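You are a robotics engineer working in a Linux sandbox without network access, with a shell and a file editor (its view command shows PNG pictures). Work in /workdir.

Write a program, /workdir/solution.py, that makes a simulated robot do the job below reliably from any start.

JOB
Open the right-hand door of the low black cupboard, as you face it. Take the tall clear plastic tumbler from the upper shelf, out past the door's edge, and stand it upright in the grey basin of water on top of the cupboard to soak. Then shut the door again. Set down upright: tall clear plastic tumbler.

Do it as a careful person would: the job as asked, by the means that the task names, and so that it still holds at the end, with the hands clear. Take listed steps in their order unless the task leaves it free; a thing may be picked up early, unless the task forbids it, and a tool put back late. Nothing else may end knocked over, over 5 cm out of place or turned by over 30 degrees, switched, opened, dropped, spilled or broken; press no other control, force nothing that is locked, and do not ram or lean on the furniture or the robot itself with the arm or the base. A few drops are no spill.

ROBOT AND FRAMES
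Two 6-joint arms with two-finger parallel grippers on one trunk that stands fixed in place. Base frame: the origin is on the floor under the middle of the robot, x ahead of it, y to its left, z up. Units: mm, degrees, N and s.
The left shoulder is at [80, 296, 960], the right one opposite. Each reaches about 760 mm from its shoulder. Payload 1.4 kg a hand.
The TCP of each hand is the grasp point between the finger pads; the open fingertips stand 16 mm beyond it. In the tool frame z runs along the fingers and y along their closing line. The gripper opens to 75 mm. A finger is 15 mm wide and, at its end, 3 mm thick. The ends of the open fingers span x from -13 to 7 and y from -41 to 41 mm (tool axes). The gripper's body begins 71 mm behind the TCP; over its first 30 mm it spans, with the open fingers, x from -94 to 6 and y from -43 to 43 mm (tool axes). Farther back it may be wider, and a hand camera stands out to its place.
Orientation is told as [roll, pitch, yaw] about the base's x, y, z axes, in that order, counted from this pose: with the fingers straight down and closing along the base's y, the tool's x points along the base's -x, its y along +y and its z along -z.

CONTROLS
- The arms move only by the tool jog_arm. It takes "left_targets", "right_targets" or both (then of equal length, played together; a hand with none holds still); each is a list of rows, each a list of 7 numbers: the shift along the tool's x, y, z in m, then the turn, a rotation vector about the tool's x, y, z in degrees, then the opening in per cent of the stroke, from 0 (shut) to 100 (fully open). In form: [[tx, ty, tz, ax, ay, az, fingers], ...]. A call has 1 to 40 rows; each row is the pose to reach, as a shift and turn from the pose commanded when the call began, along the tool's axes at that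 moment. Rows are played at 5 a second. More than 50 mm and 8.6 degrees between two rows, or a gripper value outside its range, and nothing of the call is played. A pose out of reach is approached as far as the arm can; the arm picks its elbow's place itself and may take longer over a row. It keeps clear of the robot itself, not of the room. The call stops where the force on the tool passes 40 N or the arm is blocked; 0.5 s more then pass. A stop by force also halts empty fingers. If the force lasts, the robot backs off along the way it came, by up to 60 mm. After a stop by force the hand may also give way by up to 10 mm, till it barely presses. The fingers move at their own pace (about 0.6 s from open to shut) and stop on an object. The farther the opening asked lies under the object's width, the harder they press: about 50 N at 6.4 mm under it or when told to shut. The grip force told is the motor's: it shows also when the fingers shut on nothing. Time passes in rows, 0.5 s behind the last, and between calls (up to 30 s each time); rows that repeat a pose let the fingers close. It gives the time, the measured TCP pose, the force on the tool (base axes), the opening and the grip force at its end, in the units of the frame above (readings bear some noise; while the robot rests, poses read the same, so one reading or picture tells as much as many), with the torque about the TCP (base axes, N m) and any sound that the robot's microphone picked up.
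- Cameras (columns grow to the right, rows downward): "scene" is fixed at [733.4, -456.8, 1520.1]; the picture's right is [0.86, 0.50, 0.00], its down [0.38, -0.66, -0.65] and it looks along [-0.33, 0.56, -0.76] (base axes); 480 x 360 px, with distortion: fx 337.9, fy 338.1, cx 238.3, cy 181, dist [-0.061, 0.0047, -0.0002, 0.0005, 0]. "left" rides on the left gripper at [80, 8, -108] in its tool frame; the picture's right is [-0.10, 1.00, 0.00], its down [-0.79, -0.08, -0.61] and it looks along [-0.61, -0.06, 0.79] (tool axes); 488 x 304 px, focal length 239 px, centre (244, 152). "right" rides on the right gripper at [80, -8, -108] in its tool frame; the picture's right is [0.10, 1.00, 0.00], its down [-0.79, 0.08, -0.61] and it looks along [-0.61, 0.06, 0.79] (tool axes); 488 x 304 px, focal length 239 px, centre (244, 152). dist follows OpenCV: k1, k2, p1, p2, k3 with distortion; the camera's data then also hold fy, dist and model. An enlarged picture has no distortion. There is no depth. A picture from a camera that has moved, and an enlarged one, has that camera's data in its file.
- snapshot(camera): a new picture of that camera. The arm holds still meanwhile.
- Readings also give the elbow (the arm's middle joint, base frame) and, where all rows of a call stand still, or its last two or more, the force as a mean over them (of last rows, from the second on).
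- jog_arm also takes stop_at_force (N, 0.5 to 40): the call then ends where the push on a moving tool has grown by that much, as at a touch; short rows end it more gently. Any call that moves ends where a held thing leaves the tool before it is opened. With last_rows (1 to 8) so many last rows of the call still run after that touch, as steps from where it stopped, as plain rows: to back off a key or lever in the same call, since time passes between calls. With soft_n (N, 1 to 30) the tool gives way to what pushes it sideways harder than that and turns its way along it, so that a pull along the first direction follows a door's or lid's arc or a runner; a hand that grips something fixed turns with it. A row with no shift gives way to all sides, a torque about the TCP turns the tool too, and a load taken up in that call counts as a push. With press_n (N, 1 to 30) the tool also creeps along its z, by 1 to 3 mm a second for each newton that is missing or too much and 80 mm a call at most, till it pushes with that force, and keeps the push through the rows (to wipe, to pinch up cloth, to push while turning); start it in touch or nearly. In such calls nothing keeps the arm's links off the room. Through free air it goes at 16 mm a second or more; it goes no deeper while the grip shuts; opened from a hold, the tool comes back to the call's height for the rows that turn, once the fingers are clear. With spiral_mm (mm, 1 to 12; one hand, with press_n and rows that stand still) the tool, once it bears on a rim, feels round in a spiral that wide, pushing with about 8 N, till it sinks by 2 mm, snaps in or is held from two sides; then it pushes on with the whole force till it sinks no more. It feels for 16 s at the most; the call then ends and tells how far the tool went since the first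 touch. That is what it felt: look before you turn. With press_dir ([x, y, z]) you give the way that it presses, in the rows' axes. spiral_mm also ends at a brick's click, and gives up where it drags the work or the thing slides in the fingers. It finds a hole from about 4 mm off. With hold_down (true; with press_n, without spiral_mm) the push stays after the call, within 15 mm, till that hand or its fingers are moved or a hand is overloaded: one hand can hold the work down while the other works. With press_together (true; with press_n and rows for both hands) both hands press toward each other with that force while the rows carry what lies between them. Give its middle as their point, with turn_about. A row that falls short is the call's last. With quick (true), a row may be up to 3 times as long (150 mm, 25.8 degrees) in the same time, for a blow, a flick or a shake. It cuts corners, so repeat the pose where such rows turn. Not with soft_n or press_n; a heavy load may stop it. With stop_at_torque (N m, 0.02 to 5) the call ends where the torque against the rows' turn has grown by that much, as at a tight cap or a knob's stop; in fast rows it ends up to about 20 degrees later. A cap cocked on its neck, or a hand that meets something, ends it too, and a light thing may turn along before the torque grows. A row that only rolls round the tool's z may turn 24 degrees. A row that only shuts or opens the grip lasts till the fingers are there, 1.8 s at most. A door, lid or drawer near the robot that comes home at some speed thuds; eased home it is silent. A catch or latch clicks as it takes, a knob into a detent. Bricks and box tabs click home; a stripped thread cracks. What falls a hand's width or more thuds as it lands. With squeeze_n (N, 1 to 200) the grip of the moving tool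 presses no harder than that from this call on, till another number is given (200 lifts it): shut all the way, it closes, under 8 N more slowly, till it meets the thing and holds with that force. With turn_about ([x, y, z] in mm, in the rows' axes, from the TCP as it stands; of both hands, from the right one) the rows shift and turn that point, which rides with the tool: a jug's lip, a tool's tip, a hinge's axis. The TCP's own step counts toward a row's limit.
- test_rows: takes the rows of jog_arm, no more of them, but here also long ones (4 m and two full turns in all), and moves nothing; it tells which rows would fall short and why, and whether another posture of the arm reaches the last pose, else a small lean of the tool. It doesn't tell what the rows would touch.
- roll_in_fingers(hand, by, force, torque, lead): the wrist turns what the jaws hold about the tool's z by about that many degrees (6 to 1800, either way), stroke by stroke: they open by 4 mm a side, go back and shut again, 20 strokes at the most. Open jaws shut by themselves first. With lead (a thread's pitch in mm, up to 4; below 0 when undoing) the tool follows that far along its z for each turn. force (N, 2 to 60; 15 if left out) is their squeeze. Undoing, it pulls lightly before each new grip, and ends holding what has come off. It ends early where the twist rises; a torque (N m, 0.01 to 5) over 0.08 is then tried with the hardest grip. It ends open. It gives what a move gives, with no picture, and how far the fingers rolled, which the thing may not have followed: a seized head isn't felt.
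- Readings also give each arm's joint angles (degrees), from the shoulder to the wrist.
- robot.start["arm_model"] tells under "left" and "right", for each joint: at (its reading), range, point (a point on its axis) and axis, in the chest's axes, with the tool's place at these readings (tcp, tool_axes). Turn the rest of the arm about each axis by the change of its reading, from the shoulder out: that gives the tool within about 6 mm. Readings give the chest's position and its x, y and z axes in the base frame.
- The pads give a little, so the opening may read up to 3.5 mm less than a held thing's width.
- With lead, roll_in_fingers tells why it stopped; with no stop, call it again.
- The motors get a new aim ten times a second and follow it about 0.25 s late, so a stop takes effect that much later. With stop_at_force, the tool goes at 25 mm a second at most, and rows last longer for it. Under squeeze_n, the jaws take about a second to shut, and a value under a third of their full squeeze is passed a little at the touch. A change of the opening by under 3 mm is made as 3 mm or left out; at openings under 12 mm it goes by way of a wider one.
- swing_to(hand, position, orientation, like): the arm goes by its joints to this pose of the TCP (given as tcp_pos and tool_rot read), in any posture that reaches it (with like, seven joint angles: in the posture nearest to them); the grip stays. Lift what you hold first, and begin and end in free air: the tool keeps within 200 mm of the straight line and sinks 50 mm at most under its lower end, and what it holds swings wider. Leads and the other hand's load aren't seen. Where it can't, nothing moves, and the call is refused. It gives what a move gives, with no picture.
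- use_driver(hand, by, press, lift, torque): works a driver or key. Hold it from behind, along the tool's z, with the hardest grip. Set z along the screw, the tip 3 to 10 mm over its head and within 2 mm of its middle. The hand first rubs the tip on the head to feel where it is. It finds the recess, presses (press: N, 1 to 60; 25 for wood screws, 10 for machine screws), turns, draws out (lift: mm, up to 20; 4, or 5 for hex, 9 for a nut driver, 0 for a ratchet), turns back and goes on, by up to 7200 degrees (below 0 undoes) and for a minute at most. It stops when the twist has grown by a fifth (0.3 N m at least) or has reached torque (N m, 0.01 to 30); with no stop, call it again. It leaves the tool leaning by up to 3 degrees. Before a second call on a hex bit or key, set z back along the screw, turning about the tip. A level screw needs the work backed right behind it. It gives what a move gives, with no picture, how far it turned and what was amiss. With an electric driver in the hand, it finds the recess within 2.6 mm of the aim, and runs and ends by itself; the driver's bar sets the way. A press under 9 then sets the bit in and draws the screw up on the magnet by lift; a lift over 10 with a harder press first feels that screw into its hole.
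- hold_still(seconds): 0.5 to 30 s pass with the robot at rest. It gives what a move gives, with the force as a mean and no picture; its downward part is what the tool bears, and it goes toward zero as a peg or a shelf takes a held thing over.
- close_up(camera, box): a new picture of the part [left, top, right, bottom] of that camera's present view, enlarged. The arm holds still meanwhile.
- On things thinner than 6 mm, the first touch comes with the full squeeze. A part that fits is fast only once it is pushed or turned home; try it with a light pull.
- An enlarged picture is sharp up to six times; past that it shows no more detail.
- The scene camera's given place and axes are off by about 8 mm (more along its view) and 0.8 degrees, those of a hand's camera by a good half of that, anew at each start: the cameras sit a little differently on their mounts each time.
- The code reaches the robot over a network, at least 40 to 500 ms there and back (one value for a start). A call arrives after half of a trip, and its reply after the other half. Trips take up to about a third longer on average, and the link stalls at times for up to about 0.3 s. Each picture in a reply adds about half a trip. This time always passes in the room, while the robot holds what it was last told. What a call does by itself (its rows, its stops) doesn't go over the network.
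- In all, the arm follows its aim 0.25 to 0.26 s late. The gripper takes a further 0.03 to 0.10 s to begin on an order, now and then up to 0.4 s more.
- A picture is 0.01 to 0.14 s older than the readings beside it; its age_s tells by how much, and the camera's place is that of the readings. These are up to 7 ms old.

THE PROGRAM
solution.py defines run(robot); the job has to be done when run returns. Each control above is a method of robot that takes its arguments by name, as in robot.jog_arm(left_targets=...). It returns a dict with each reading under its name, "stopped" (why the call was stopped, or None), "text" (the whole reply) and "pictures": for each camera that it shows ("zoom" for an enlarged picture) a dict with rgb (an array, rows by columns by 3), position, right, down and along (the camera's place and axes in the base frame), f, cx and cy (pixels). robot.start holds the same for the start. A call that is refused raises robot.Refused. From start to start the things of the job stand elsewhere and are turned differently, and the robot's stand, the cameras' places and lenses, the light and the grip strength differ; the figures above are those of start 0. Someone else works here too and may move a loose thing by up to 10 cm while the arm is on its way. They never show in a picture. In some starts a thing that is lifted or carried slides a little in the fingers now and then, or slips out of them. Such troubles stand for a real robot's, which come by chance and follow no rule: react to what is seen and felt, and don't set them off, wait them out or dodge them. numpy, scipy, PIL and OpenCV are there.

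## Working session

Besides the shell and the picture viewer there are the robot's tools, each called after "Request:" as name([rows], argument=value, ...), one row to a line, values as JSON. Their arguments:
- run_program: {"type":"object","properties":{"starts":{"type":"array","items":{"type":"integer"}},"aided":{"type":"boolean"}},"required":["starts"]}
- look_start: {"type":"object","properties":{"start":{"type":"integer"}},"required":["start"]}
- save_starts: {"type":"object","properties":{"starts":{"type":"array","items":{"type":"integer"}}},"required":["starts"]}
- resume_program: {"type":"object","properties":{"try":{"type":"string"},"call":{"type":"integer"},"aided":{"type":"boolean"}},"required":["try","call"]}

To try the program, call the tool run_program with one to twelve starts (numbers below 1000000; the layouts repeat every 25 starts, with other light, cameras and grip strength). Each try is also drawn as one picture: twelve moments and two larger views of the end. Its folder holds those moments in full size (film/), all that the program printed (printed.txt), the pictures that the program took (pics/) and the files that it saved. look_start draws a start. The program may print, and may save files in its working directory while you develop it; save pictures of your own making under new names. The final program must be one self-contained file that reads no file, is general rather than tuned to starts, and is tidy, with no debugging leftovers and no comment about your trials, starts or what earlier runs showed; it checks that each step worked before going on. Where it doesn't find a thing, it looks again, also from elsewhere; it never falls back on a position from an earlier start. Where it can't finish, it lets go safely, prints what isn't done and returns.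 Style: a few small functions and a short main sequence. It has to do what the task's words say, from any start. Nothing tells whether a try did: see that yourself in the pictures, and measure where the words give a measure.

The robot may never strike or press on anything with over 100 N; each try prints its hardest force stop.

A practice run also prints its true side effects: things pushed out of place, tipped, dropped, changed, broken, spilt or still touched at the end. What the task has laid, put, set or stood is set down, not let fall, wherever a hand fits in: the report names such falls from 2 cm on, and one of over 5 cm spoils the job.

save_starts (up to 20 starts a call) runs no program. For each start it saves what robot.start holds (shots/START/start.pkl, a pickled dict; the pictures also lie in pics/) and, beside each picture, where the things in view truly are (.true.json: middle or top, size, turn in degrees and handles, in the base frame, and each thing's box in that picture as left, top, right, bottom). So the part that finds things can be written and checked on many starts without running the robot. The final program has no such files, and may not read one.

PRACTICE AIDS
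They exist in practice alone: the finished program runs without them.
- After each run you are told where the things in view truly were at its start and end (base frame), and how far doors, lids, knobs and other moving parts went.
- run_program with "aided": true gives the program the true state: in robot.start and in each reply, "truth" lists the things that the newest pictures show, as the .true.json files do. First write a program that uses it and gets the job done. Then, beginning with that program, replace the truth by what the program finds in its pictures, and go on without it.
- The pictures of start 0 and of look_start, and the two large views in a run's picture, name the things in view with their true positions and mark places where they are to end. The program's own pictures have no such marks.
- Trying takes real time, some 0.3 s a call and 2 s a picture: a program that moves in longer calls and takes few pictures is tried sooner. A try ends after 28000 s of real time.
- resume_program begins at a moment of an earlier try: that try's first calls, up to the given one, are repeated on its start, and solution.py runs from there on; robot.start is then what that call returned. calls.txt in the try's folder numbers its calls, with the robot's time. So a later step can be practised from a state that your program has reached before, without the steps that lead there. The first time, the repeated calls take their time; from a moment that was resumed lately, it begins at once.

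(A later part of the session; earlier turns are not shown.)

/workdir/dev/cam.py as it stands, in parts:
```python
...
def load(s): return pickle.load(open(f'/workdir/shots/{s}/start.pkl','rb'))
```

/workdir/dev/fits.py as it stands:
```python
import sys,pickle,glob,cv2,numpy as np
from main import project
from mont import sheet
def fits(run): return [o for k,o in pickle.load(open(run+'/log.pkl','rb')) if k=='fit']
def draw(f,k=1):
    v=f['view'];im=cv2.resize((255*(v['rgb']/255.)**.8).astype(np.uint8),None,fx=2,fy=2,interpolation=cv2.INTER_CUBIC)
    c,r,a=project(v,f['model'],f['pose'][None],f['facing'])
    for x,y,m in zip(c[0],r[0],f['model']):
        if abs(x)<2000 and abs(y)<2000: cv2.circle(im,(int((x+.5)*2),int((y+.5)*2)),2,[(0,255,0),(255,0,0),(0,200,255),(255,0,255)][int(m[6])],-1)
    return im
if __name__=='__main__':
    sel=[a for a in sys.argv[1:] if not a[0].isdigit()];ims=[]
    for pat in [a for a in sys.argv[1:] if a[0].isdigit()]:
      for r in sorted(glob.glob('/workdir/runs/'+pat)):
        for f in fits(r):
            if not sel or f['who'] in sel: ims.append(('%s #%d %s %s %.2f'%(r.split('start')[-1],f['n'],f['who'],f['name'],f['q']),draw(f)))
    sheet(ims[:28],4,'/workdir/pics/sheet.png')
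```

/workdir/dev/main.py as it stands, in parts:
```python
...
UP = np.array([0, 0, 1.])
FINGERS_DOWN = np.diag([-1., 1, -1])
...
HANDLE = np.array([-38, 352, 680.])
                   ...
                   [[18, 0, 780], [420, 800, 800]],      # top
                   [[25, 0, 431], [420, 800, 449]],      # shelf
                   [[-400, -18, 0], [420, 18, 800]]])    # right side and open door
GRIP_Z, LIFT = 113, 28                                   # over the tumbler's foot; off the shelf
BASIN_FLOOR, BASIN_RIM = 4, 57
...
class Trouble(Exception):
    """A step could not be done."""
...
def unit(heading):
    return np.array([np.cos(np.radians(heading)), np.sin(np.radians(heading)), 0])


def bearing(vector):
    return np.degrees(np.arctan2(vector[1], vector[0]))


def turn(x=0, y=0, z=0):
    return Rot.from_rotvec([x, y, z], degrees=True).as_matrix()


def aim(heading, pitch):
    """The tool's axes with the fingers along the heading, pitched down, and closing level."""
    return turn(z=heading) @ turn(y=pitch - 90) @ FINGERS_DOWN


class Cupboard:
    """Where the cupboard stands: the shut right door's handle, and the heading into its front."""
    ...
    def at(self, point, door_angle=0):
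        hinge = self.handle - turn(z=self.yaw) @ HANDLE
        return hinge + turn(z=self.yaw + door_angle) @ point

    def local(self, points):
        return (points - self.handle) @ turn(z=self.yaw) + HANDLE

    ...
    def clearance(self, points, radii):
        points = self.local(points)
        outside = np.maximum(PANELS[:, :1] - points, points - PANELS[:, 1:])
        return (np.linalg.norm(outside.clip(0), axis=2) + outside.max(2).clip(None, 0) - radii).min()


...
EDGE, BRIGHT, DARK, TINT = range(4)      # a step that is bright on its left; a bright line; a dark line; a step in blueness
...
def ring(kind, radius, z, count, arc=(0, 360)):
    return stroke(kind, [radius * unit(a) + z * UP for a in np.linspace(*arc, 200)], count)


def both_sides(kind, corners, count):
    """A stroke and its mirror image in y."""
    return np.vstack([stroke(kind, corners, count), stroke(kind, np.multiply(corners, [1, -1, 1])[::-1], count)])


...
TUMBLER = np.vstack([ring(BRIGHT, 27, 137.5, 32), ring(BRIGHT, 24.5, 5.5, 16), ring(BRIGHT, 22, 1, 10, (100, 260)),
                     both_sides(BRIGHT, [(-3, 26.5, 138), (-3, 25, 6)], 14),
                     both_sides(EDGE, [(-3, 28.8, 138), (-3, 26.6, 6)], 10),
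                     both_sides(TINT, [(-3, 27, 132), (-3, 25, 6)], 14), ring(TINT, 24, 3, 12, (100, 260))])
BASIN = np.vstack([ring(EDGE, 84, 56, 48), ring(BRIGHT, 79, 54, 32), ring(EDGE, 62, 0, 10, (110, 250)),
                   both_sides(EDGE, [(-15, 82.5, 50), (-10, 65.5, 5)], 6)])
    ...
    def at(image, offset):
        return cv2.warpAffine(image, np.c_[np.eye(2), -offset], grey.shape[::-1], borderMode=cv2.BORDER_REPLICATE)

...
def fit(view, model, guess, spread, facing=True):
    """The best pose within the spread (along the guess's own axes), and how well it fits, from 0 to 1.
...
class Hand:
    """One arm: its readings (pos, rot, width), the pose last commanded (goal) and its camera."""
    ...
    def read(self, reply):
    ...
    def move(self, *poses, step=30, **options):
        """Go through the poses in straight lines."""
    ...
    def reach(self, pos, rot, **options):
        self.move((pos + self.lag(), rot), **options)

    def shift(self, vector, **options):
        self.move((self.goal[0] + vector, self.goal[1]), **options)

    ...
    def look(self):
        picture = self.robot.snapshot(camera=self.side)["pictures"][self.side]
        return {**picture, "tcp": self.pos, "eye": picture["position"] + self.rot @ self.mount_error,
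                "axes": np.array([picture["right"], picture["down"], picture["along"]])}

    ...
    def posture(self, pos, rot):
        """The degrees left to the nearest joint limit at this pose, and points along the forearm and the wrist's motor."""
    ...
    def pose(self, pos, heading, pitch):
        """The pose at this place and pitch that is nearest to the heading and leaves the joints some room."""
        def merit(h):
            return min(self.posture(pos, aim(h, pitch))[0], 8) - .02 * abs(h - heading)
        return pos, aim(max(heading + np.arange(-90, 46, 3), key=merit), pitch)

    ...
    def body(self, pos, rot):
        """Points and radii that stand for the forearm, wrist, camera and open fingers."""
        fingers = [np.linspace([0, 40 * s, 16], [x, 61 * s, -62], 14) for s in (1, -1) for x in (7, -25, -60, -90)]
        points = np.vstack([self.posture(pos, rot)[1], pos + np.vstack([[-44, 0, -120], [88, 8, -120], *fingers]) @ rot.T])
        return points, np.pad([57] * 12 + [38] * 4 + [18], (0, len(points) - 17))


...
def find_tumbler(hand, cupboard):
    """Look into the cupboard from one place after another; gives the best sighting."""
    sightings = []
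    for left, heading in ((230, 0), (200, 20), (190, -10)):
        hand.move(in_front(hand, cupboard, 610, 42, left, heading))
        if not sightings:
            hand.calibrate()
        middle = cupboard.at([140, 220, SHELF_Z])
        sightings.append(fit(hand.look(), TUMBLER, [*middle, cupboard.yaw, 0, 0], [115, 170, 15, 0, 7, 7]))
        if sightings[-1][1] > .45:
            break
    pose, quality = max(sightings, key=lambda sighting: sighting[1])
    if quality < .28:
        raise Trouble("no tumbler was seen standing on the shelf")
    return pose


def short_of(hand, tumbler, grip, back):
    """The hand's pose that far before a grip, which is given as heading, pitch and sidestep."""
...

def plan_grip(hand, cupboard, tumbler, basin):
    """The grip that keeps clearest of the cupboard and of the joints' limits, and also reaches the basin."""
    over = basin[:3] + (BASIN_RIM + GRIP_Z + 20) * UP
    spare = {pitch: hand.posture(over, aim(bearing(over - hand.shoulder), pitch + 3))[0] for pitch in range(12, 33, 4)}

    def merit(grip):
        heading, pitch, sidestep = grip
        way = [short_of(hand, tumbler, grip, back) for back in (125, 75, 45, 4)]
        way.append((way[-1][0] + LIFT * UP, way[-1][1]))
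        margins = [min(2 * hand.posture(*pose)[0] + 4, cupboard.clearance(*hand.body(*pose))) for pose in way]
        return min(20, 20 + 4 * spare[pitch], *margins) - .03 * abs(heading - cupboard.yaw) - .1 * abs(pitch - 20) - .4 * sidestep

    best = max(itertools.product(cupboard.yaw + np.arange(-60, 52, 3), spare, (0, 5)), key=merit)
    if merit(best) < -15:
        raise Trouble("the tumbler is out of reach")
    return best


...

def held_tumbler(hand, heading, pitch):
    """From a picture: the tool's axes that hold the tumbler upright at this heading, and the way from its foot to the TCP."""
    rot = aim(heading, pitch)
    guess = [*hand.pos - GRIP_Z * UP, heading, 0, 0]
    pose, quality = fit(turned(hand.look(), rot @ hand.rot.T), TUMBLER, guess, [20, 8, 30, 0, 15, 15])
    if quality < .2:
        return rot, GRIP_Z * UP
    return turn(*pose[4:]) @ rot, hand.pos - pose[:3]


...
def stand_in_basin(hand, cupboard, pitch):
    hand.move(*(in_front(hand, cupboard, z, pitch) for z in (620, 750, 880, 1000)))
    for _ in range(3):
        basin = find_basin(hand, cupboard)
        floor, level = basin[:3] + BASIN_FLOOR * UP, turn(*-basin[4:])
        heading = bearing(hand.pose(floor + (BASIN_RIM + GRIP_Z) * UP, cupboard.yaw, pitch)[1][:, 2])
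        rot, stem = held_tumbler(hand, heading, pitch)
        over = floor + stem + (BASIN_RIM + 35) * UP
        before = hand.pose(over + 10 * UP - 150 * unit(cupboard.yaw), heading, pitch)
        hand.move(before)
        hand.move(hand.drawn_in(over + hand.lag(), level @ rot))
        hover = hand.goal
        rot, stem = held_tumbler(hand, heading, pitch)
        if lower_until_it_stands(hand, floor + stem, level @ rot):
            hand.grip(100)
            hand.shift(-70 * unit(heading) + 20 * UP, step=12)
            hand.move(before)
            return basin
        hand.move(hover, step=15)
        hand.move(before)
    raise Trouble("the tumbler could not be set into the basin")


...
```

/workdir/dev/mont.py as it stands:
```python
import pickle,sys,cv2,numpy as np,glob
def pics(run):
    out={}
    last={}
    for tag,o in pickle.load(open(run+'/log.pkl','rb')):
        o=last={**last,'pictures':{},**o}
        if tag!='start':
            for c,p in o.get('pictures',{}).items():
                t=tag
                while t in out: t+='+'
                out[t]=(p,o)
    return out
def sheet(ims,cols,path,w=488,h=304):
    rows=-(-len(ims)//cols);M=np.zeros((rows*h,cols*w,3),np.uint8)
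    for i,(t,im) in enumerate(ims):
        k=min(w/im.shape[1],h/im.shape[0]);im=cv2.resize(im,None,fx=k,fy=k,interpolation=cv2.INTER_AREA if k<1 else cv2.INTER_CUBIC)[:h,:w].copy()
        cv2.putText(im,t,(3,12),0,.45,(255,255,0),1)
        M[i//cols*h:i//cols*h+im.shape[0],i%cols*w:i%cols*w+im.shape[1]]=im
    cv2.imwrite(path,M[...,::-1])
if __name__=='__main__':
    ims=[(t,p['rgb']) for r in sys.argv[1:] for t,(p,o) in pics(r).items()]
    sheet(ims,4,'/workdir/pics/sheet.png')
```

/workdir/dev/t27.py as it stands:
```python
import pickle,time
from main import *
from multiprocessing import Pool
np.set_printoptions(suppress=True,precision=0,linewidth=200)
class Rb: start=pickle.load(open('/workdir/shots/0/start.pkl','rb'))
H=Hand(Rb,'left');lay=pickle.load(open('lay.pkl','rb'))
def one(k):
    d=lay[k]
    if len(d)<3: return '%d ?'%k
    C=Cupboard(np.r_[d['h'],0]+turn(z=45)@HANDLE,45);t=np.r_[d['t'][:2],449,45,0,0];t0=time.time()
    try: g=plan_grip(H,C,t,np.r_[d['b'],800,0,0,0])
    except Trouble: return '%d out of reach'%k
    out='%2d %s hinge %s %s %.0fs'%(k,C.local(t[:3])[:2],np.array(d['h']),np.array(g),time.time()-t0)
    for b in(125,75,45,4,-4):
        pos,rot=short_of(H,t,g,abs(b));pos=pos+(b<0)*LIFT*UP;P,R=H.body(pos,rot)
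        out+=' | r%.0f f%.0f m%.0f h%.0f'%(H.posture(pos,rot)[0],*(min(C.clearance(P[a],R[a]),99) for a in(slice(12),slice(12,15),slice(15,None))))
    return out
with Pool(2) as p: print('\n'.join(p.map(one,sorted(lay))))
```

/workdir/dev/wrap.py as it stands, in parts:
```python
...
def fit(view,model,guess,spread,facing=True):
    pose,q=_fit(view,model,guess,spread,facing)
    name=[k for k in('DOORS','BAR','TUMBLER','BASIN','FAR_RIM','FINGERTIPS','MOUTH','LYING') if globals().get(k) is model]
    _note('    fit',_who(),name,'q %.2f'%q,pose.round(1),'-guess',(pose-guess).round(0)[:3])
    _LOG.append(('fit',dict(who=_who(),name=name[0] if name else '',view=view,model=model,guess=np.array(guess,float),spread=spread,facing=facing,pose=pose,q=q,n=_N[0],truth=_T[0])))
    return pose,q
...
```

```bash
cd /workdir; grep -vE "door|handle" runs/020_start56/notes.txt | sed -n '3,200p' | cut -c1-150 | grep -vE "close_in|calibrate"; python - <<'E'
import json,glob
t=json.load(open(glob.glob('/workdir/shots/6/pics/*scene.true.json')[0]))
for x in (t if isinstance(t,list) else t['things']):
    if 'carton' in x['name'] or 'door' in x['name']: print(x)
E
```

```text
    fit find_cupboard ['DOORS'] q 0.73 [420.4 186.   15.9  43.8  -1.6   3.5] -guess [-49. -43.  16.]
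 23 find_basin     t37 l [508.  90. 981.] hd -4 pt 50 err [-3.  4.  1.] 1 F [-1.  1.  0.] w 75.0  
    fit find_basin ['BASIN'] q 0.70 [795.6 239.3 801.   45.4  -0.1   0.7] -guess [131. -74.   1.]
 25 soak_tumbler   t43 l [442.  54. 746.] hd 45 pt 42 err [ 2. -3.  6.] 1 F [-2.  0.  2.] w 75.0  
 26 find_tumbler   t45 l [439.  55. 613.] hd 46 pt 42 err [-1. -2.  3.] 1 F [-4.  5.  6.] w 75.0  
    fit find_tumbler ['TUMBLER'] q 0.51 [549.5 213.9 449.9  45.4   0.7  -1.2] -guess [-87. -28.   1.]
    plan [45.4 12.   0. ] local [ 58. 262. 450.] hinge [695. -12.   0.] yaw 45.4
 39 take_tumbler   t69 l [541. 214. 566.] hd 45 pt 14 err [ 1. -1.  3.] 0 F [-1.  1.  2.] w 56.8  
 40 take_tumbler   t70 l [535. 217. 584.] hd 46 pt 14 err [-6.  3. -7.] 1 F [ 3. -2. -7.] w 56.8  
 41 take_tumbler   t73 l [456. 134. 583.] hd 46 pt 25 err [-6.  7. -7.] 1 F [ 0.  1. -3.] w 56.8  
 42 stand_in_basin t78 l [442.  57. 988.] hd 37 pt 13 err [  2.  -1. -12.] 1 F [ 2. -6. -1.] w 56.8  
 43 find_basin     t81 l [507.  86. 979.] hd -4 pt 50 err [-3.  1. -1.] 0 F [-7.  3. -4.] w 56.8  
    fit find_basin ['BASIN'] q 0.75 [793.9 238.4 801.2  45.4   0.2   0.7] -guess [129. -75.   1.]
    fit held_tumbler ['TUMBLER'] q 0.50 [510.5  85.6 865.1  -5.6  -1.3   0.6] -guess [ 3. -1. -0.]
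 46 stand_in_basin t86 l [ 679.  134. 1014.] hd -5 pt 14 err [-6.  2. -6.] 2 F [-8.  2. -1.] w 56.8  
 47 stand_in_basin t88 l [ 787.  238. 1014.] hd -6 pt 13 err [-2.  0. -3.] 1 F [-16.   1.  -3.] w 56.8  
    fit held_tumbler ['TUMBLER'] q 0.44 [787.4 238.8 900.7  -5.6  -1.3   0.5] -guess [ 1.  0. -1.]
 49 lower_until_it t90 l [793. 239. 995.] hd -6 pt 13 err [-3.  1.  1.] 1 F [-9. -0.  0.] w 56.8  
 50 lower_until_it t91 l [793. 239. 987.] hd -6 pt 13 err [-2.  1. -2.] 1 F [ 5. -1.  1.] w 56.8  
 51 lower_until_it t92 l [794. 238. 982.] hd -6 pt 13 err [-2.  0. -3.] 1 F [ 3. -1.  1.] w 56.8  
 52 lower_until_it t94 l [794. 238. 976.] hd -6 pt 13 err [-2.  0. -3.] 1 F [ 2. -0.  2.] w 56.8  
 53 lower_until_it t94 l [793. 238. 965.] hd -6 pt 13 err [-2.  0. -9.] 2 F [ 3. -1.  1.] w 56.8  
 54 lower_until_it t96 l [793. 238. 960.] hd -6 pt 13 err [-2.  0. -9.] 1 F [14. -2. -1.] w 56.8  
 55 lower_until_it t97 l [794. 239. 958.] hd -6 pt 13 err [-2.  1. -6.] 1 F [ 2. -1.  2.] w 56.8  
 56 lower_until_it t98 l [793. 238. 951.] hd -6 pt 13 err [-2.  0. -8.] 1 F [ 8. -1.  0.] w 56.8  
 57 lower_until_it t99 l [794. 239. 951.] hd -6 pt 13 err [-2.  1. -3.] 1 F [ 9. -2. -0.] w 56.8  
 58 lower_until_it t100 l [794. 238. 950.] hd -6 pt 12 err [-1.  0.  0.] 1 F [0. 0. 1.] w 56.8  
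 59 lower_until_it t101 l [793. 238. 944.] hd -6 pt 12 err [-2. -0.  0.] 1 F [ 0. -1.  2.] w 56.8  
 60 lower_until_it t102 l [794. 238. 943.] hd -6 pt 12 err [-1.  0.  4.] 1 F [ 0. -0.  2.] w 56.8  
 61 lower_until_it t103 l [794. 239. 937.] hd -6 pt 12 err [-1.  1.  2.] 1 F [-6.  0.  1.] w 56.8  
 62 lower_until_it t104 l [795. 239. 934.] hd -6 pt 12 err [-0.  1.  5.] 0 F [-0. -1.  2.] w 56.8  
 63 lower_until_it t105 l [795. 239. 931.] hd -6 pt 12 err [-0.  1.  7.] 0 F [ 8. -1. -0.] w 56.8  
 64 lower_until_it t106 l [795. 239. 929.] hd -6 pt 11 err [-0.  1.  9.] 0 F [ 7. -1.  2.] w 56.8  
 65 lower_until_it t107 l [796. 238. 927.] hd -6 pt 11 err [ 1.  0. 13.] 1 F [-6.  1.  3.] w 56.8  
 66 lower_until_it t108 l [797. 238. 928.] hd -6 pt 10 err [ 2. -0. 18.] 2 F [0. 0. 4.] w 56.8  
 67 lower_until_it t110 l [797. 238. 928.] hd -6 pt 10 err [1. 0. 9.] 1 F [-8.  0.  0.] w 56.8  
 68 stand_in_basin t112 l [796. 238. 929.] hd -6 pt 10 err [ 1. -0.  9.] 1 F [ 1.  0. -1.] w 75.0  
 69 stand_in_basin t114 l [725. 244. 929.] hd -6 pt 13 err [ -0.  -1. -10.] 1 F [ 6. -1. -1.] w 75.0  
 70 stand_in_basin t116 l [ 685.  133. 1007.] hd -6 pt 13 err [ -1.   0. -14.] 1 F [-0.  0. -4.] w 75.0  
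 71 check_standing t118 l [ 600.  145. 1041.] hd -13 pt 49 err [ 0. -2.  5.] 1 F [-11.   3.  -5.] w 75.0  
    fit check_standing ['BASIN'] q 0.75 [785.6 238.8 802.5  45.4  -0.8   1.6] -guess [-8.  0.  1.]
    fit check_standing ['TUMBLER'] q 0.40 [823.1 228.6 800.   45.4  -0.5   1.5] -guess [ 38. -10.  -6.]
 73 park           t123 l [ 333.  249. 1121.] hd 9 pt 57 err [ 3. -1.  1.] 1 F [ 3. -0.  4.] w 75.0  
{'name': 'right black cupboard door', 'centre': [569.0, 118.0, 441.0], 'handles': [[428.0, 193.0, 670.0]], 'moves': 'turns', 'axis': [0.0, 0.0, 1.0], 'pivot': [704.0, -29.0, 440.0], 'now': 0.0, 'shut_open': [0.0, 108.0], 'box': [233, 146, 329, 331]}
{'name': 'carton front flap', 'centre': [468.0, 395.0, 998.0], 'handles': [[501.0, 417.0, 998.0]], 'moves': 'turns', 'axis': [0.54, -0.84, 0.0], 'pivot': [435.0, 374.0, 998.0], 'now': -0.0, 'shut_open': [0.0, 200.0], 'box': [229, 62, 273, 91]}
{'name': 'carton right flap', 'centre': [537.0, 363.0, 994.0], 'handles': [[518.0, 392.0, 994.0]], 'moves': 'turns', 'axis': [0.84, 0.54, 0.0], 'pivot': [556.0, 334.0, 994.0], 'now': -0.0, 'shut_open': [0.0, 200.0], 'box': [254, 80, 291, 92]}
{'name': 'spares carton', 'centre': [502.0, 417.0, 896.0], 'size': [200.0, 160.0, 192.0], 'yaw': -57.0, 'tilt': 0, 'foot_top_z': [800.0, 992.0], 'box': [222, 74, 292, 141]}
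{'name': 'carton back flap', 'centre': [536.0, 440.0, 998.0], 'handles': [[503.0, 418.0, 998.0]], 'moves': 'turns', 'axis': [-0.54, 0.84, 0.0], 'pivot': [569.0, 461.0, 998.0], 'now': -0.0, 'shut_open': [0.0, 200.0], 'box': [242, 57, 292, 85]}
```

View /workdir/runs/020_start56/film.png

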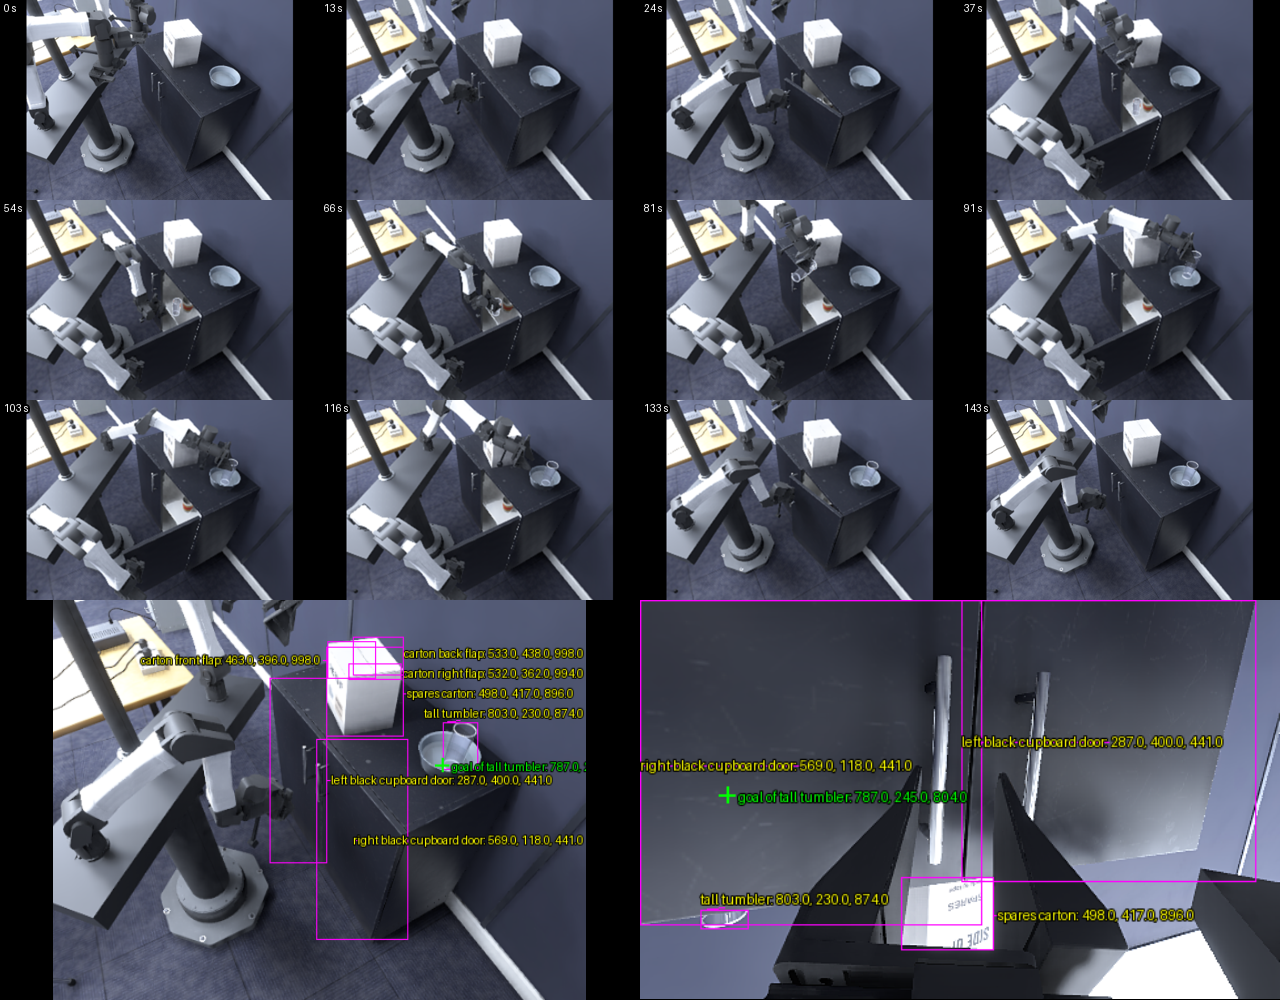

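```bash
cd /workdir/dev; cat > t32.py <<'E'
import pickle,glob,numpy as np
from main import *
np.set_printoptions(suppress=True,precision=0,linewidth=200)
class R: start=pickle.load(open('/workdir/shots/0/start.pkl','rb'))
h=Hand(R,'left');lay=pickle.load(open('lay.pkl','rb'))
def carton(k):
    C=Cupboard(np.r_[lay[k]['h'],0]+turn(z=45)@HANDLE,45);return C,C.at([172,458,900])
def clear(c,pos,rot):
    P,Rr=h.body(pos,rot);p=np.abs((P-c)@turn(z=-57))-[100,80,100]
    d=np.linalg.norm(p.clip(0),axis=1)+p.max(1).clip(None,0)-Rr;return d.min(),d.argmin()
for r in sorted(glob.glob('/workdir/runs/02*')+glob.glob('/workdir/runs/01[459]*')):
    k=int(r.split('start')[-1])%25;C,c=carton(k);o=[]
    for n,x in pickle.load(open(r+'/log.pkl','rb')):
        if n=='jog_arm':
            pos=np.array(x['left_tcp_pos']);rot=Rot.from_euler('xyz',x['left_tool_rot'],degrees=True).as_matrix()@FINGERS_DOWN
            o.append((*clear(c,pos,rot),*pos,bearing(rot[:,2]),-np.degrees(np.arcsin(rot[2,2]))))
    print(r[-11:],k,np.array(min(o)),'basin',lay[k]['b'])
E
python t32.py
```

```text
014_start16 16 [154.  30. 435. 214. 974.  -4.  50.] basin [610.0, 298.0]
/014_start6 6 [ 13.   8. 798. 240. 931.   9.  10.] basin [787.0, 246.0]
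/014_start7 7 [ 94.   0. 426. 341. 560.  77.  24.] basin [628.0, 238.0]
/014_start9 9 [ 27.   8. 778. 233. 907.  14.  17.] basin [780.0, 234.0]
015_start29 4 [ 54.   8. 739. 360. 914.  34.  28.] basin [736.0, 360.0]
015_start33 8 [ 61.   4. 407. 404. 575.  73.  25.] basin [584.0, 351.0]
015_start35 10 [ 85.   2. 426. 341. 589.  75.  28.] basin [697.0, 235.0]
015_start39 14 [ 93.   8. 725. 350. 912.  39.  22.] basin [727.0, 346.0]
015_start40 15 [ 94.   7. 743. 218. 928.  21.  20.] basin [737.0, 229.0]
015_start41 16 [117.   0. 658. 280. 581.  16.  17.] basin [610.0, 298.0]
015_start44 19 [ 76.   1. 434. 359. 583.  76.  23.] basin [698.0, 352.0]
015_start49 24 [119.  72. 647. 306. 917.  44.  23.] basin [646.0, 318.0]
019_start35 10 [107.   8. 424. 333. 564.  71.  20.] basin [697.0, 235.0]
019_start41 16 [145.  30. 438. 223. 978.  -5.  50.] basin [610.0, 298.0]
019_start57 7 [103.   0. 421. 338. 560.  77.  21.] basin [628.0, 238.0]
019_start58 8 [ 68.   3. 421. 407. 565.  65.  15.] basin [584.0, 351.0]
020_start35 10 [104.   8. 424. 334. 565.  71.  21.] basin [697.0, 235.0]
020_start45 20 [ 35.  11. 749. 246. 924.  22.  17.] basin [744.0, 249.0]
020_start56 6 [-20.  11. 725. 244. 929.  -6.  13.] basin [787.0, 246.0]
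020_start64 14 [ 93.   7. 723. 354. 912.  45.  15.] basin [727.0, 346.0]
020_start65 15 [138.   0. 573. 170. 579.  35.  28.] basin [737.0, 229.0]
020_start67 17 [ 23.  11. 721. 335. 946.   2.  20.] basin [776.0, 337.0]
020_start69 19 [  84.   21.  501.  268. 1033.   25.   50.] basin [698.0, 352.0]
020_start74 24 [123.  72. 653. 310. 920.  44.  19.] basin [646.0, 318.0]
```

```bash
cd /workdir/dev; cat > t33.py <<'E'
import pickle,glob,numpy as np
import main
from main import *
np.set_printoptions(suppress=True,precision=0,linewidth=200)
class R: start=pickle.load(open('/workdir/shots/0/start.pkl','rb'))
h=Hand(R,'left');lay=pickle.load(open('lay.pkl','rb'))
def clear(c,pos,rot):
    P,Rr=h.body(pos,rot);p=np.abs((P-c)@turn(z=-57))-[100,80,100]
    d=np.linalg.norm(p.clip(0),axis=1)+p.max(1).clip(None,0)-Rr;return d.min()
print(sorted((int(np.linalg.norm(np.subtract(d['b'],[80,296]))),k) for k,d in lay.items()))
for k in (6,9,17,20):
    C=Cupboard(np.r_[lay[k]['h'],0]+turn(z=45)@HANDLE,45);c=C.at([172,458,900]);b=np.r_[lay[k]['b'],804]
    low=b+GRIP_Z*UP-10*unit(bearing(b-h.shoulder));print(k,C.local(b))
    for p in (12,16,20,24):
        print('  p',p,' | '.join('h%d r%.0f c%.0f'%(hd,h.posture(low+80*UP,aim(hd,p))[0],clear(c,low,aim(hd,p))) for hd in range(-6,40,8)))
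E
python t33.py
```

```text
[(506, 8), (530, 16), (532, 21), (534, 18), (551, 7), (566, 24), (568, 1), (576, 2), (593, 3), (604, 23), (607, 11), (616, 13), (620, 10), (620, 19), (627, 5), (628, 12), (648, 14), (651, 0), (656, 22), (659, 4), (660, 15), (665, 20), (697, 17), (702, 9), (708, 6)]
6 [253. 136. 804.]
  p 12 h-6 r13 c-13 | h2 r12 c-2 | h10 r10 c10 | h18 r5 c22 | h26 r-1 c33 | h34 r-9 c36
  p 16 h-6 r7 c-1 | h2 r6 c8 | h10 r4 c18 | h18 r-0 c28 | h26 r-6 c35 | h34 r-14 c39
  p 20 h-6 r1 c11 | h2 r0 c17 | h10 r-2 c25 | h18 r-6 c31 | h26 r-12 c33 | h34 r-20 c44
  p 24 h-6 r-6 c20 | h2 r-6 c25 | h10 r-9 c28 | h18 r-13 c29 | h26 r-18 c38 | h34 r-26 c48
9 [240. 132. 804.]
  p 12 h-6 r15 c-9 | h2 r15 c3 | h10 r12 c17 | h18 r7 c30 | h26 r1 c43 | h34 r-7 c47
  p 16 h-6 r10 c3 | h2 r9 c12 | h10 r6 c25 | h18 r2 c36 | h26 r-4 c45 | h34 r-12 c47
  p 20 h-6 r4 c14 | h2 r3 c23 | h10 r0 c31 | h18 r-4 c41 | h26 r-10 c40 | h34 r-18 c52
  p 24 h-6 r-3 c25 | h2 r-4 c30 | h10 r-6 c37 | h18 r-10 c37 | h26 r-16 c45 | h34 r-24 c55
17 [260. 158. 804.]
  p 12 h-6 r17 c-18 | h2 r18 c-5 | h10 r18 c8 | h18 r15 c23 | h26 r10 c39 | h34 r4 c51
  p 16 h-6 r12 c-6 | h2 r13 c5 | h10 r12 c16 | h18 r9 c30 | h26 r5 c43 | h34 r-1 c55
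  p 20 h-6 r5 c7 | h2 r7 c16 | h10 r6 c26 | h18 r3 c37 | h26 r-1 c48 | h34 r-7 c55
  p 24 h-6 r-1 c20 | h2 r-0 c27 | h10 r-1 c35 | h18 r-3 c44 | h26 r-7 c51 | h34 r-13 c53
20 [175. 218. 804.]
  p 12 h-6 r33 c-7 | h2 r33 c7 | h10 r30 c17 | h18 r26 c29 | h26 r20 c41 | h34 r12 c54
  p 16 h-6 r28 c-3 | h2 r27 c6 | h10 r25 c17 | h18 r20 c28 | h26 r14 c41 | h34 r6 c55
  p 20 h-6 r21 c0 | h2 r21 c9 | h10 r18 c19 | h18 r14 c31 | h26 r8 c44 | h34 r0 c58
  p 24 h-6 r14 c7 | h2 r14 c15 | h10 r12 c24 | h18 r8 c35 | h26 r2 c48 | h34 r-6 c63
```

```bash
cd /workdir/dev; python - <<'E'
s=open('main.py').read()
s=s.replace('''                   [[25, 0, 431], [420, 800, 449]],      # shelf
''','''                   [[75, 370, 800], [270, 575, 1000]],   # carton on the top
                   [[25, 0, 431], [420, 800, 449]],      # shelf
''')
s=s.replace('''                     both_sides(EDGE, [(-3, 28.8, 138), (-3, 26.6, 6)], 10),
                     both_sides(TINT, [(-3, 27, 132), (-3, 25, 6)], 14), ring(TINT, 24, 3, 12, (100, 260))])
''','''                     both_sides(EDGE, [(-3, 28.8, 138), (-3, 26.6, 6)], 10)])
FAR_TUMBLER = np.vstack([TUMBLER, both_sides(TINT, [(-3, 27, 132), (-3, 25, 6)], 14), ring(TINT, 24, 3, 12, (100, 260))])
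''')
s=s.replace("sightings.append(fit(hand.look(), TUMBLER, [*middle","sightings.append(fit(hand.look(), FAR_TUMBLER, [*middle")
open('main.py','w').write(s)
w=open('wrap.py').read()
w=w.replace("'TUMBLER','BASIN'","'TUMBLER','FAR_TUMBLER','BASIN'")
open('wrap.py','w').write(w)
E
cat > t34.py <<'E'
import main,sys,glob,time,pickle
from main import *
from fits import fits
from multiprocessing import Pool
np.set_printoptions(suppress=True,precision=0,linewidth=200)
D=[]
for r in sorted(glob.glob('/workdir/runs/0*')):
    if int(r.split('/')[-1][:3])<14 or not glob.glob(r+'/log.pkl'): continue
    F=fits(r)
    for f in F:
        if f['who']=='check_standing' and f['name']=='BASIN': D.append(('pos',r,f,f['pose']))
        if f['who']=='held_tumbler' and f['name']=='TUMBLER': D.append(('held',r,f,None))
    B=[f for f in F if f['who']=='find_basin']
    if B: D.append(('neg',r,B[0],B[0]['pose']))
def one(i):
    k,r,f,b=D[i];o=[]
    for M in (TUMBLER,FAR_TUMBLER):
        p,q=fit(f['view'],M,f['guess'],f['spread']) if k=='held' else fit(f['view'],M,b+[0,0,4,0,0,0],[38,38,8,0,3,3])
        o+=[100*q,*(p-f['guess'])[[0,1,2,4,5]]] if k=='held' else [100*q,*(p-b)[:2]]
    return o
if __name__=='__main__':
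    cv2.setNumThreads(1)
    with Pool(2) as p: R=p.map(one,range(len(D)))
    for k in('pos','neg'):
        A=np.array([x for d,x in zip(D,R) if d[0]==k]);print(k,np.sort(A[:,0]),np.sort(A[:,3]))
        if k=='pos': print(A[:,1],A[:,4])
    A=np.array([x for d,x in zip(D,R) if d[0]=='held']);print('held',np.percentile(A[:,[0,6]],[0,10,50],axis=0).T,np.abs(A[:,1:6]-A[:,7:]).max(0),A[:,1:6].std(0),A[:,7:].std(0))
E
python t34.py
```

```text
pos [33. 39. 41. 41. 42. 43. 44. 44. 45. 45. 45. 45. 45. 45. 46. 46. 46. 46. 46. 47. 48. 49. 51.] [27. 35. 36. 37. 37. 37. 37. 37. 38. 38. 38. 39. 40. 40. 40. 40. 40. 41. 41. 42. 42. 42. 43.]
[27. 38. 33. 29. 27. 30. 19. 21. 20. 27. 18. 36. 35. 33. 32. 33. 26. 30. 38. 26. 30. 23. 29.] [31. 38. 33. 30. 23. 29. 22. 20. 26. 35. 28. 36. 34. 37. 33. 29. 28. 34. 33. 29. 35. 24. 32.]
neg [ 5.  5.  5.  5.  6.  7.  7.  7.  7.  8.  8.  8.  9.  9.  9. 10. 10. 11. 12. 12. 12. 12. 12. 12.] [ 5.  5.  6.  6.  7.  7.  7.  7.  7.  8.  8.  8.  9. 10. 11. 12. 12. 12. 12. 12. 13. 13. 13. 18.]
held [[43. 48. 55.]
 [36. 41. 48.]] [8. 5. 3. 3. 1.] [5. 4. 6. 2. 2.] [4. 4. 6. 2. 2.]
```

```bash
cd /workdir/dev; python - <<'E'
s=open('main.py').read()
a=s.index('def plan_grip');b=s.index('def held_tumbler')
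s=s[:a]+'''def plan_stand(hand, cupboard, floor, pitch):
    """How much room the arm has when it stands the tumbler there at the best heading, and that heading."""
    def margin(heading):
        pos, rot = floor + GRIP_Z * UP, aim(heading, pitch)
        return min(30, 5 * hand.posture(pos + (BASIN_RIM + 20) * UP, rot)[0], cupboard.clearance(*hand.body(pos, rot)))
    return max((margin(cupboard.yaw + a) - .02 * abs(a), cupboard.yaw + a) for a in range(-90, 46, 3))


def basin_floor(hand, basin):
    """Where the tumbler is to stand: a little short of the basin's middle."""
    return basin[:3] + BASIN_FLOOR * UP - 10 * unit(bearing(basin[:3] - hand.shoulder))


def plan_grip(hand, cupboard, tumbler, basin):
    """The grip that keeps clearest of the cupboard and of the joints' limits, and also reaches the basin."""
    spare = {pitch: plan_stand(hand, cupboard, basin_floor(hand, basin), pitch + 2)[0] for pitch in range(12, 33, 4)}

    def merit(grip):
        heading, pitch, sidestep = grip
        way = [short_of(hand, tumbler, grip, back) for back in (125, 75, 45, 4)]
        way.append((way[-1][0] + LIFT * UP, way[-1][1]))
        margins = [min(2 * hand.posture(*pose)[0] + 4, cupboard.clearance(*hand.body(*pose))) for pose in way]
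        return min(20, spare[pitch], *margins) - .03 * abs(heading - cupboard.yaw) - .1 * abs(pitch - 20) - .4 * sidestep

    best = max(itertools.product(cupboard.yaw + np.arange(-60, 52, 3), spare, (0, 5)), key=merit)
    if merit(best) < -15:
        raise Trouble("the tumbler or the basin is out of reach")
    return best


def close_in(hand, tumbler, grip, way_out):
    """Step the open fingers round the tumbler, looking after each step, while it stays where it was taken to be.

    Gives whether they got there, and the last sighting (None if the tumbler is out of sight).
    """
    for back in (125, 75, 45, 25, 4):
        pos, rot = short_of(hand, tumbler, grip, back)
        if back > 50:
            level = turn(*-tumbler[4:])
        way_out.insert(0, hand.goal)
        hand.reach(pos, level @ rot, step=30 if back > 50 else 10)
        seen, quality = fit(hand.look(), TUMBLER, tumbler, [80, 100, 15, 0, 5, 5] if back > 50 else [30, 30, 12, 0, 3, 3])
        if quality < .4:
            return False, None
        if np.linalg.norm(seen[:2] - tumbler[:2]) > (30 if back > 100 else 18):
            return False, seen
        tumbler = seen
    return True, tumbler


def holds_tumbler(hand):
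    return 45 < hand.width < 62


def lift_out(hand, way_out):
    """Grip, lift and go back the way that the hand came. True if the tumbler came along."""
    hand.grip(0, squeeze_n=20)
    if holds_tumbler(hand):
        hand.shift(LIFT * UP, step=10)
        way_out[:] = [(np.r_[pos[:2], max(pos[2], hand.goal[0][2])], rot) for pos, rot in [hand.goal] + way_out]
        hand.move(*way_out[:-1], step=15)
    return holds_tumbler(hand)


def take_tumbler(hand, cupboard, basin):
    """Fetch the tumbler out in front of the cupboard; gives the pitch at which it is held upright, and the way out."""
    tumbler = None
    for _ in range(6):
        if tumbler is None:
            tumbler = find_tumbler(hand, cupboard)
        grip, way_out, arrived = plan_grip(hand, cupboard, tumbler, basin), [], True
        with suppress(Trouble):
            arrived, tumbler = close_in(hand, tumbler, grip, way_out)
            if arrived and lift_out(hand, way_out):
                return grip[1], way_out
        if arrived:
            tumbler = None
        hand.grip(100)
        hand.move(*way_out, step=15)
    raise Trouble("the tumbler could not be gripped")


'''+s[b:]
s=s.replace('''        floor, level = basin[:3] + BASIN_FLOOR * UP, turn(*-basin[4:])
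        heading = bearing(hand.pose(floor + (BASIN_RIM + GRIP_Z) * UP, cupboard.yaw, pitch)[1][:, 2])
''','''        floor, level = basin_floor(hand, basin), turn(*-basin[4:])
        _, heading = plan_stand(hand, cupboard, floor, pitch + 2)
''')
s=s.replace("hand.shift(-70 * unit(heading) + 20 * UP, step=12)","hand.shift(-55 * unit(heading) + 65 * UP, step=12)")
s=s.replace("    if quality < .2:\n        raise Trouble(\"the tumbler was not seen standing","    if quality < .22:\n        raise Trouble(\"the tumbler was not seen standing")
open('main.py','w').write(s)
E
cat >> t27.py <<'E'
E
sed -i "s/    return out/    return out+' stand %.0f h%.0f'%plan_stand(H,C,basin_floor(H,np.r_[d['b'],800]),g[1]+2)/" t27.py; python t27.py | sed -E 's/ \| r[0-9-]+ f[0-9-]+ m[0-9-]+ h[0-9-]+//;s/ \| r[0-9-]+ f[0-9-]+ m[0-9-]+ h[0-9-]+//'
```

```text
 0 [ 63. 276.] hinge [633.  41.] [45 20  0] 4s | r24 f92 m99 h62 | r26 f57 m61 h62 | r27 f60 m47 h62 stand 30 h36
 1 [ 62. 249.] hinge [669.  77.] [45 20  0] 4s | r28 f99 m97 h90 | r26 f70 m57 h89 | r32 f71 m44 h84 stand 30 h45
 2 [ 63. 301.] hinge [633.  42.] [45 20  0] 4s | r25 f74 m99 h39 | r19 f49 m59 h37 | r19 f49 m45 h37 stand 30 h45
 3 [ 63. 275.] hinge [704. -29.] [45 20  0] 4s | r22 f90 m99 h64 | r25 f63 m67 h63 | r25 f61 m52 h63 stand 30 h45
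 4 [ 60. 228.] hinge [704.  41.] [45 20  0] 4s | r25 f99 m99 h99 | r22 f75 m63 h99 | r29 f73 m49 h84 stand 30 h36
 5 [ 64. 256.] hinge [633.  41.] [45 20  0] 4s | r24 f92 m99 h83 | r28 f58 m61 h82 | r28 f60 m47 h82 stand 30 h45
 6 [ 63. 286.] hinge [704. -29.] [45 12  0] 4s | r15 f83 m99 h57 | r19 f55 m86 h52 | r19 f57 m71 h52 stand 17 h15
 7 [ 62. 359.] hinge [633.  42.] [75 20  5] 4s | r4 f49 m99 h24 | r18 f19 m93 h6 | r18 f19 m70 h6 stand 30 h45
 8 [111. 356.] hinge [598.  77.] [66 12  0] 4s | r13 f36 m72 h17 | r11 f2 m42 h14 | r11 f8 m16 h14 stand 30 h45
 9 [ 52. 277.] hinge [704. -29.] [45 16  0] 4s | r18 f97 m99 h67 | r21 f68 m87 h61 | r21 f71 m73 h61 stand 21 h9
10 [ 64. 358.] hinge [633.  41.] [75 20  5] 5s | r4 f48 m99 h26 | r18 f18 m94 h8 | r18 f18 m70 h8 stand 30 h42
11 [ 64. 267.] hinge [633. 112.] [45 20  0] 5s | r14 f91 m92 h71 | r13 f59 m53 h71 | r13 f64 m41 h71 stand 30 h45
12 [ 63. 262.] hinge [669.   6.] [45 20  0] 4s | r23 f95 m99 h76 | r26 f62 m65 h76 | r26 f61 m50 h76 stand 30 h39
13 [ 63. 308.] hinge [704. -29.] [45 20  0] 4s | r23 f69 m99 h32 | r26 f41 m65 h30 | r26 f42 m50 h30 stand 30 h45
14 [ 63. 366.] hinge [669.  77.] [81 16  5] 5s | r2 f45 m99 h23 | r14 f19 m99 h6 | r14 f16 m76 h6 stand 30 h45
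15 [105. 180.] hinge [669.   6.] [45 16  0] 4s | r16 f71 m69 h99 | r13 f41 m44 h71 | r20 f36 m23 h78 stand 30 h30
16 [ 84. 121.] hinge [633. 112.] [39 20  0] 5s | r23 f89 m41 h50 | r21 f57 m40 h46 | r27 f54 m25 h46 stand 30 h45
17 [ 62. 279.] hinge [704.  42.] [45 16  0] 5s | r24 f93 m99 h62 | r22 f70 m70 h59 | r29 f70 m56 h59 stand 28 h18
18 [ 63. 262.] hinge [669.  77.] [45 20  0] 5s | r28 f99 m95 h76 | r26 f68 m56 h76 | r28 f70 m43 h76 stand 30 h45
19 [ 95. 363.] hinge [633.  42.] [72 12  5] 5s | r10 f36 m99 h22 | r11 f13 m80 h11 | r11 f14 m53 h11 stand 30 h45
20 [ 63. 252.] hinge [775. -29.] [39 20  0] 5s | r16 f78 m99 h78 | r8 f52 m61 h79 | r15 f60 m48 h79 stand 30 h24
21 [ 63. 281.] hinge [598.  77.] [45 20  0] 5s | r16 f84 m98 h58 | r10 f47 m57 h57 | r10 f54 m44 h57 stand 30 h45
22 [ 55. 264.] hinge [704. -29.] [45 20  0] 5s | r21 f99 m99 h76 | r24 f69 m75 h74 | r24 f67 m60 h74 stand 30 h21
23 [ 64. 283.] hinge [633.  41.] [45 20  0] 5s | r25 f86 m99 h56 | r24 f55 m60 h55 | r25 f59 m46 h55 stand 30 h45
24 [ 76. 118.] hinge [669.  77.] [36 20  0] 5s | r19 f97 m47 h51 | r15 f67 m45 h45 | r22 f62 m34 h45 stand 30 h45
```

```bash
cd /workdir; for s in 67 69; do grep -E "tumbler|close_in|stand_in|lower" runs/020_start$s/notes.txt | cut -c1-140 | sed -n '12,22p'; grep lower runs/020_start$s/notes.txt | tail -5 | cut -c1-100; done; cd dev; python - <<'E'
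from fits import *
ims=[]
for s in (67,69):
    F=[f for f in fits('/workdir/runs/020_start%d'%s) if f['who'] in('close_in','held_tumbler')][-3:]
    ims+=[('%d #%d %s %.2f'%(s,f['n'],f['who'],f['q']),draw(f)) for f in F]
sheet(ims,3,'/workdir/pics/sheet.png')
E
```

```text
 37 close_in       t62 l [554. 284. 559.] hd 45 pt 20 err [ 1. -2.  4.] 0 F [-3.  0.  3.] w 75.0  
    fit close_in ['TUMBLER'] q 0.55 [554.9 286.  445.8  45.    1.3   0.2] -guess [-2. -1. -1.]
 39 take_tumbler   t65 l [555. 284. 559.] hd 45 pt 20 err [ 3. -2.  4.] 0 F [-1. -1.  2.] w 56.8  
 40 take_tumbler   t66 l [548. 287. 576.] hd 45 pt 20 err [-4.  1. -6.] 1 F [ 3. -1. -6.] w 56.8  
 41 take_tumbler   t69 l [464. 204. 577.] hd 46 pt 34 err [-3.  4. -6.] 1 F [ 2.  0. -5.] w 56.8  
 42 stand_in_basin t74 l [449. 115. 987.] hd 45 pt 21 err [ -2.   2. -13.] 2 F [-0.  2. -4.] w 56.4  
    fit held_tumbler ['TUMBLER'] q 0.52 [518.6 140.9 847.1   3.   -0.9  -1.5] -guess [ -2.  -1. -18.]
 46 stand_in_basin t82 l [ 670.  232. 1029.] hd 3 pt 21 err [-6. -0. -4.] 1 F [-1. -0.  2.] w 56.4  
 47 stand_in_basin t84 l [ 756.  339. 1025.] hd 2 pt 20 err [-6.  2. -2.] 1 F [ 2.  1. -0.] w 56.4  
    fit held_tumbler ['TUMBLER'] q 0.43 [752.3 338.2 891.7   3.   -1.2  -1.2] -guess [ -4.  -0. -20.]
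 49 lower_until_it t86 l [763. 338. 999.] hd 2 pt 21 err [-7.  3. -6.] 1 F [-17.  -0.  -4.] w 56.4  
 62 lower_until_it t98 l [785. 338. 942.] hd 2 pt 20 err [-3.  2.  2.] 1 F [-4. -0.  1.] w 56.5  
 63 lower_until_it t99 l [787. 338. 945.] hd 2 pt 19 err [-1.  2. 10.] 0 F [-3.  0.  1.] w 56.5  
 64 lower_until_it t100 l [789. 338. 938.] hd 2 pt 19 err [-1.  2.  8.] 0 F [-15.  -1.   1.] w 56.5 
 65 lower_until_it t101 l [790. 338. 939.] hd 2 pt 19 err [ 0.  2. 14.] 1 F [ 1. -0.  2.] w 56.5  
 66 lower_until_it t102 l [790. 338. 939.] hd 2 pt 19 err [-0.  2.  4.] 0 F [-10.  -1.  -1.] w 56.5 
 37 close_in       t62 l [446. 358. 569.] hd 71 pt 13 err [ 5. -2.  5.] 1 F [ 0. -1.  2.] w 75.0  
    fit close_in ['TUMBLER'] q 0.68 [439.4 362.3 452.3  44.7   0.9   4.6] -guess [-1. -2. -2.]
 39 take_tumbler   t66 l [444. 359. 568.] hd 71 pt 13 err [ 3. -1.  3.] 1 F [ 1. -2.  1.] w 55.8  
 40 take_tumbler   t67 l [437. 360. 587.] hd 71 pt 14 err [-4.  0. -6.] 1 F [ 0. -0. -5.] w 56.0  
 41 take_tumbler   t70 l [403. 257. 588.] hd 65 pt 29 err [-5.  4. -5.] 1 F [ 1.  1. -3.] w 56.0  
 42 stand_in_basin t75 l [374. 122. 991.] hd 39 pt 13 err [-0.  0. -9.] 2 F [ 1. -5. -1.] w 56.0  
    fit held_tumbler ['TUMBLER'] q 0.54 [449.1 154.8 848.   44.7  -4.9   6.1] -guess [  6.   5. -17.]
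 46 stand_in_basin t84 l [ 579.  245. 1037.] hd 44 pt 13 err [-3. -3. -3.] 1 F [ 0. -0. -0.] w 56.0  
 47 stand_in_basin t86 l [ 688.  355. 1032.] hd 44 pt 20 err [-2. -0. -1.] 0 F [-14.   2.  -4.] w 56.0  
    fit held_tumbler ['TUMBLER'] q 0.43 [702.  365.  904.1  44.7  -7.4   7.9] -guess [ 14.  10. -15.]
 49 lower_until_it t89 l [ 682.  350. 1006.] hd 44 pt 24 err [-1.  1. -5.] 1 F [-13.   2.  -3.] w 56.0  
 63 lower_until_it t102 l [684. 350. 949.] hd 44 pt 23 err [1. 1. 7.] 0 F [-2. -1.  3.] w 56.0  
 64 lower_until_it t103 l [684. 349. 945.] hd 43 pt 23 err [1. 0. 8.] 0 F [-1.  1.  2.] w 56.0  
 65 lower_until_it t104 l [686. 350. 944.] hd 43 pt 22 err [ 3.  1. 13.] 1 F [-1. -1.  3.] w 56.0  
 66 lower_until_it t105 l [688. 349. 944.] hd 43 pt 22 err [ 5.  0. 18.] 2 F [ 1. -1.  5.] w 56.0  
 67 lower_until_it t106 l [688. 348. 945.] hd 43 pt 22 err [ 5. -1.  9.] 2 F [-1.  1. -0.] w 56.0  
```

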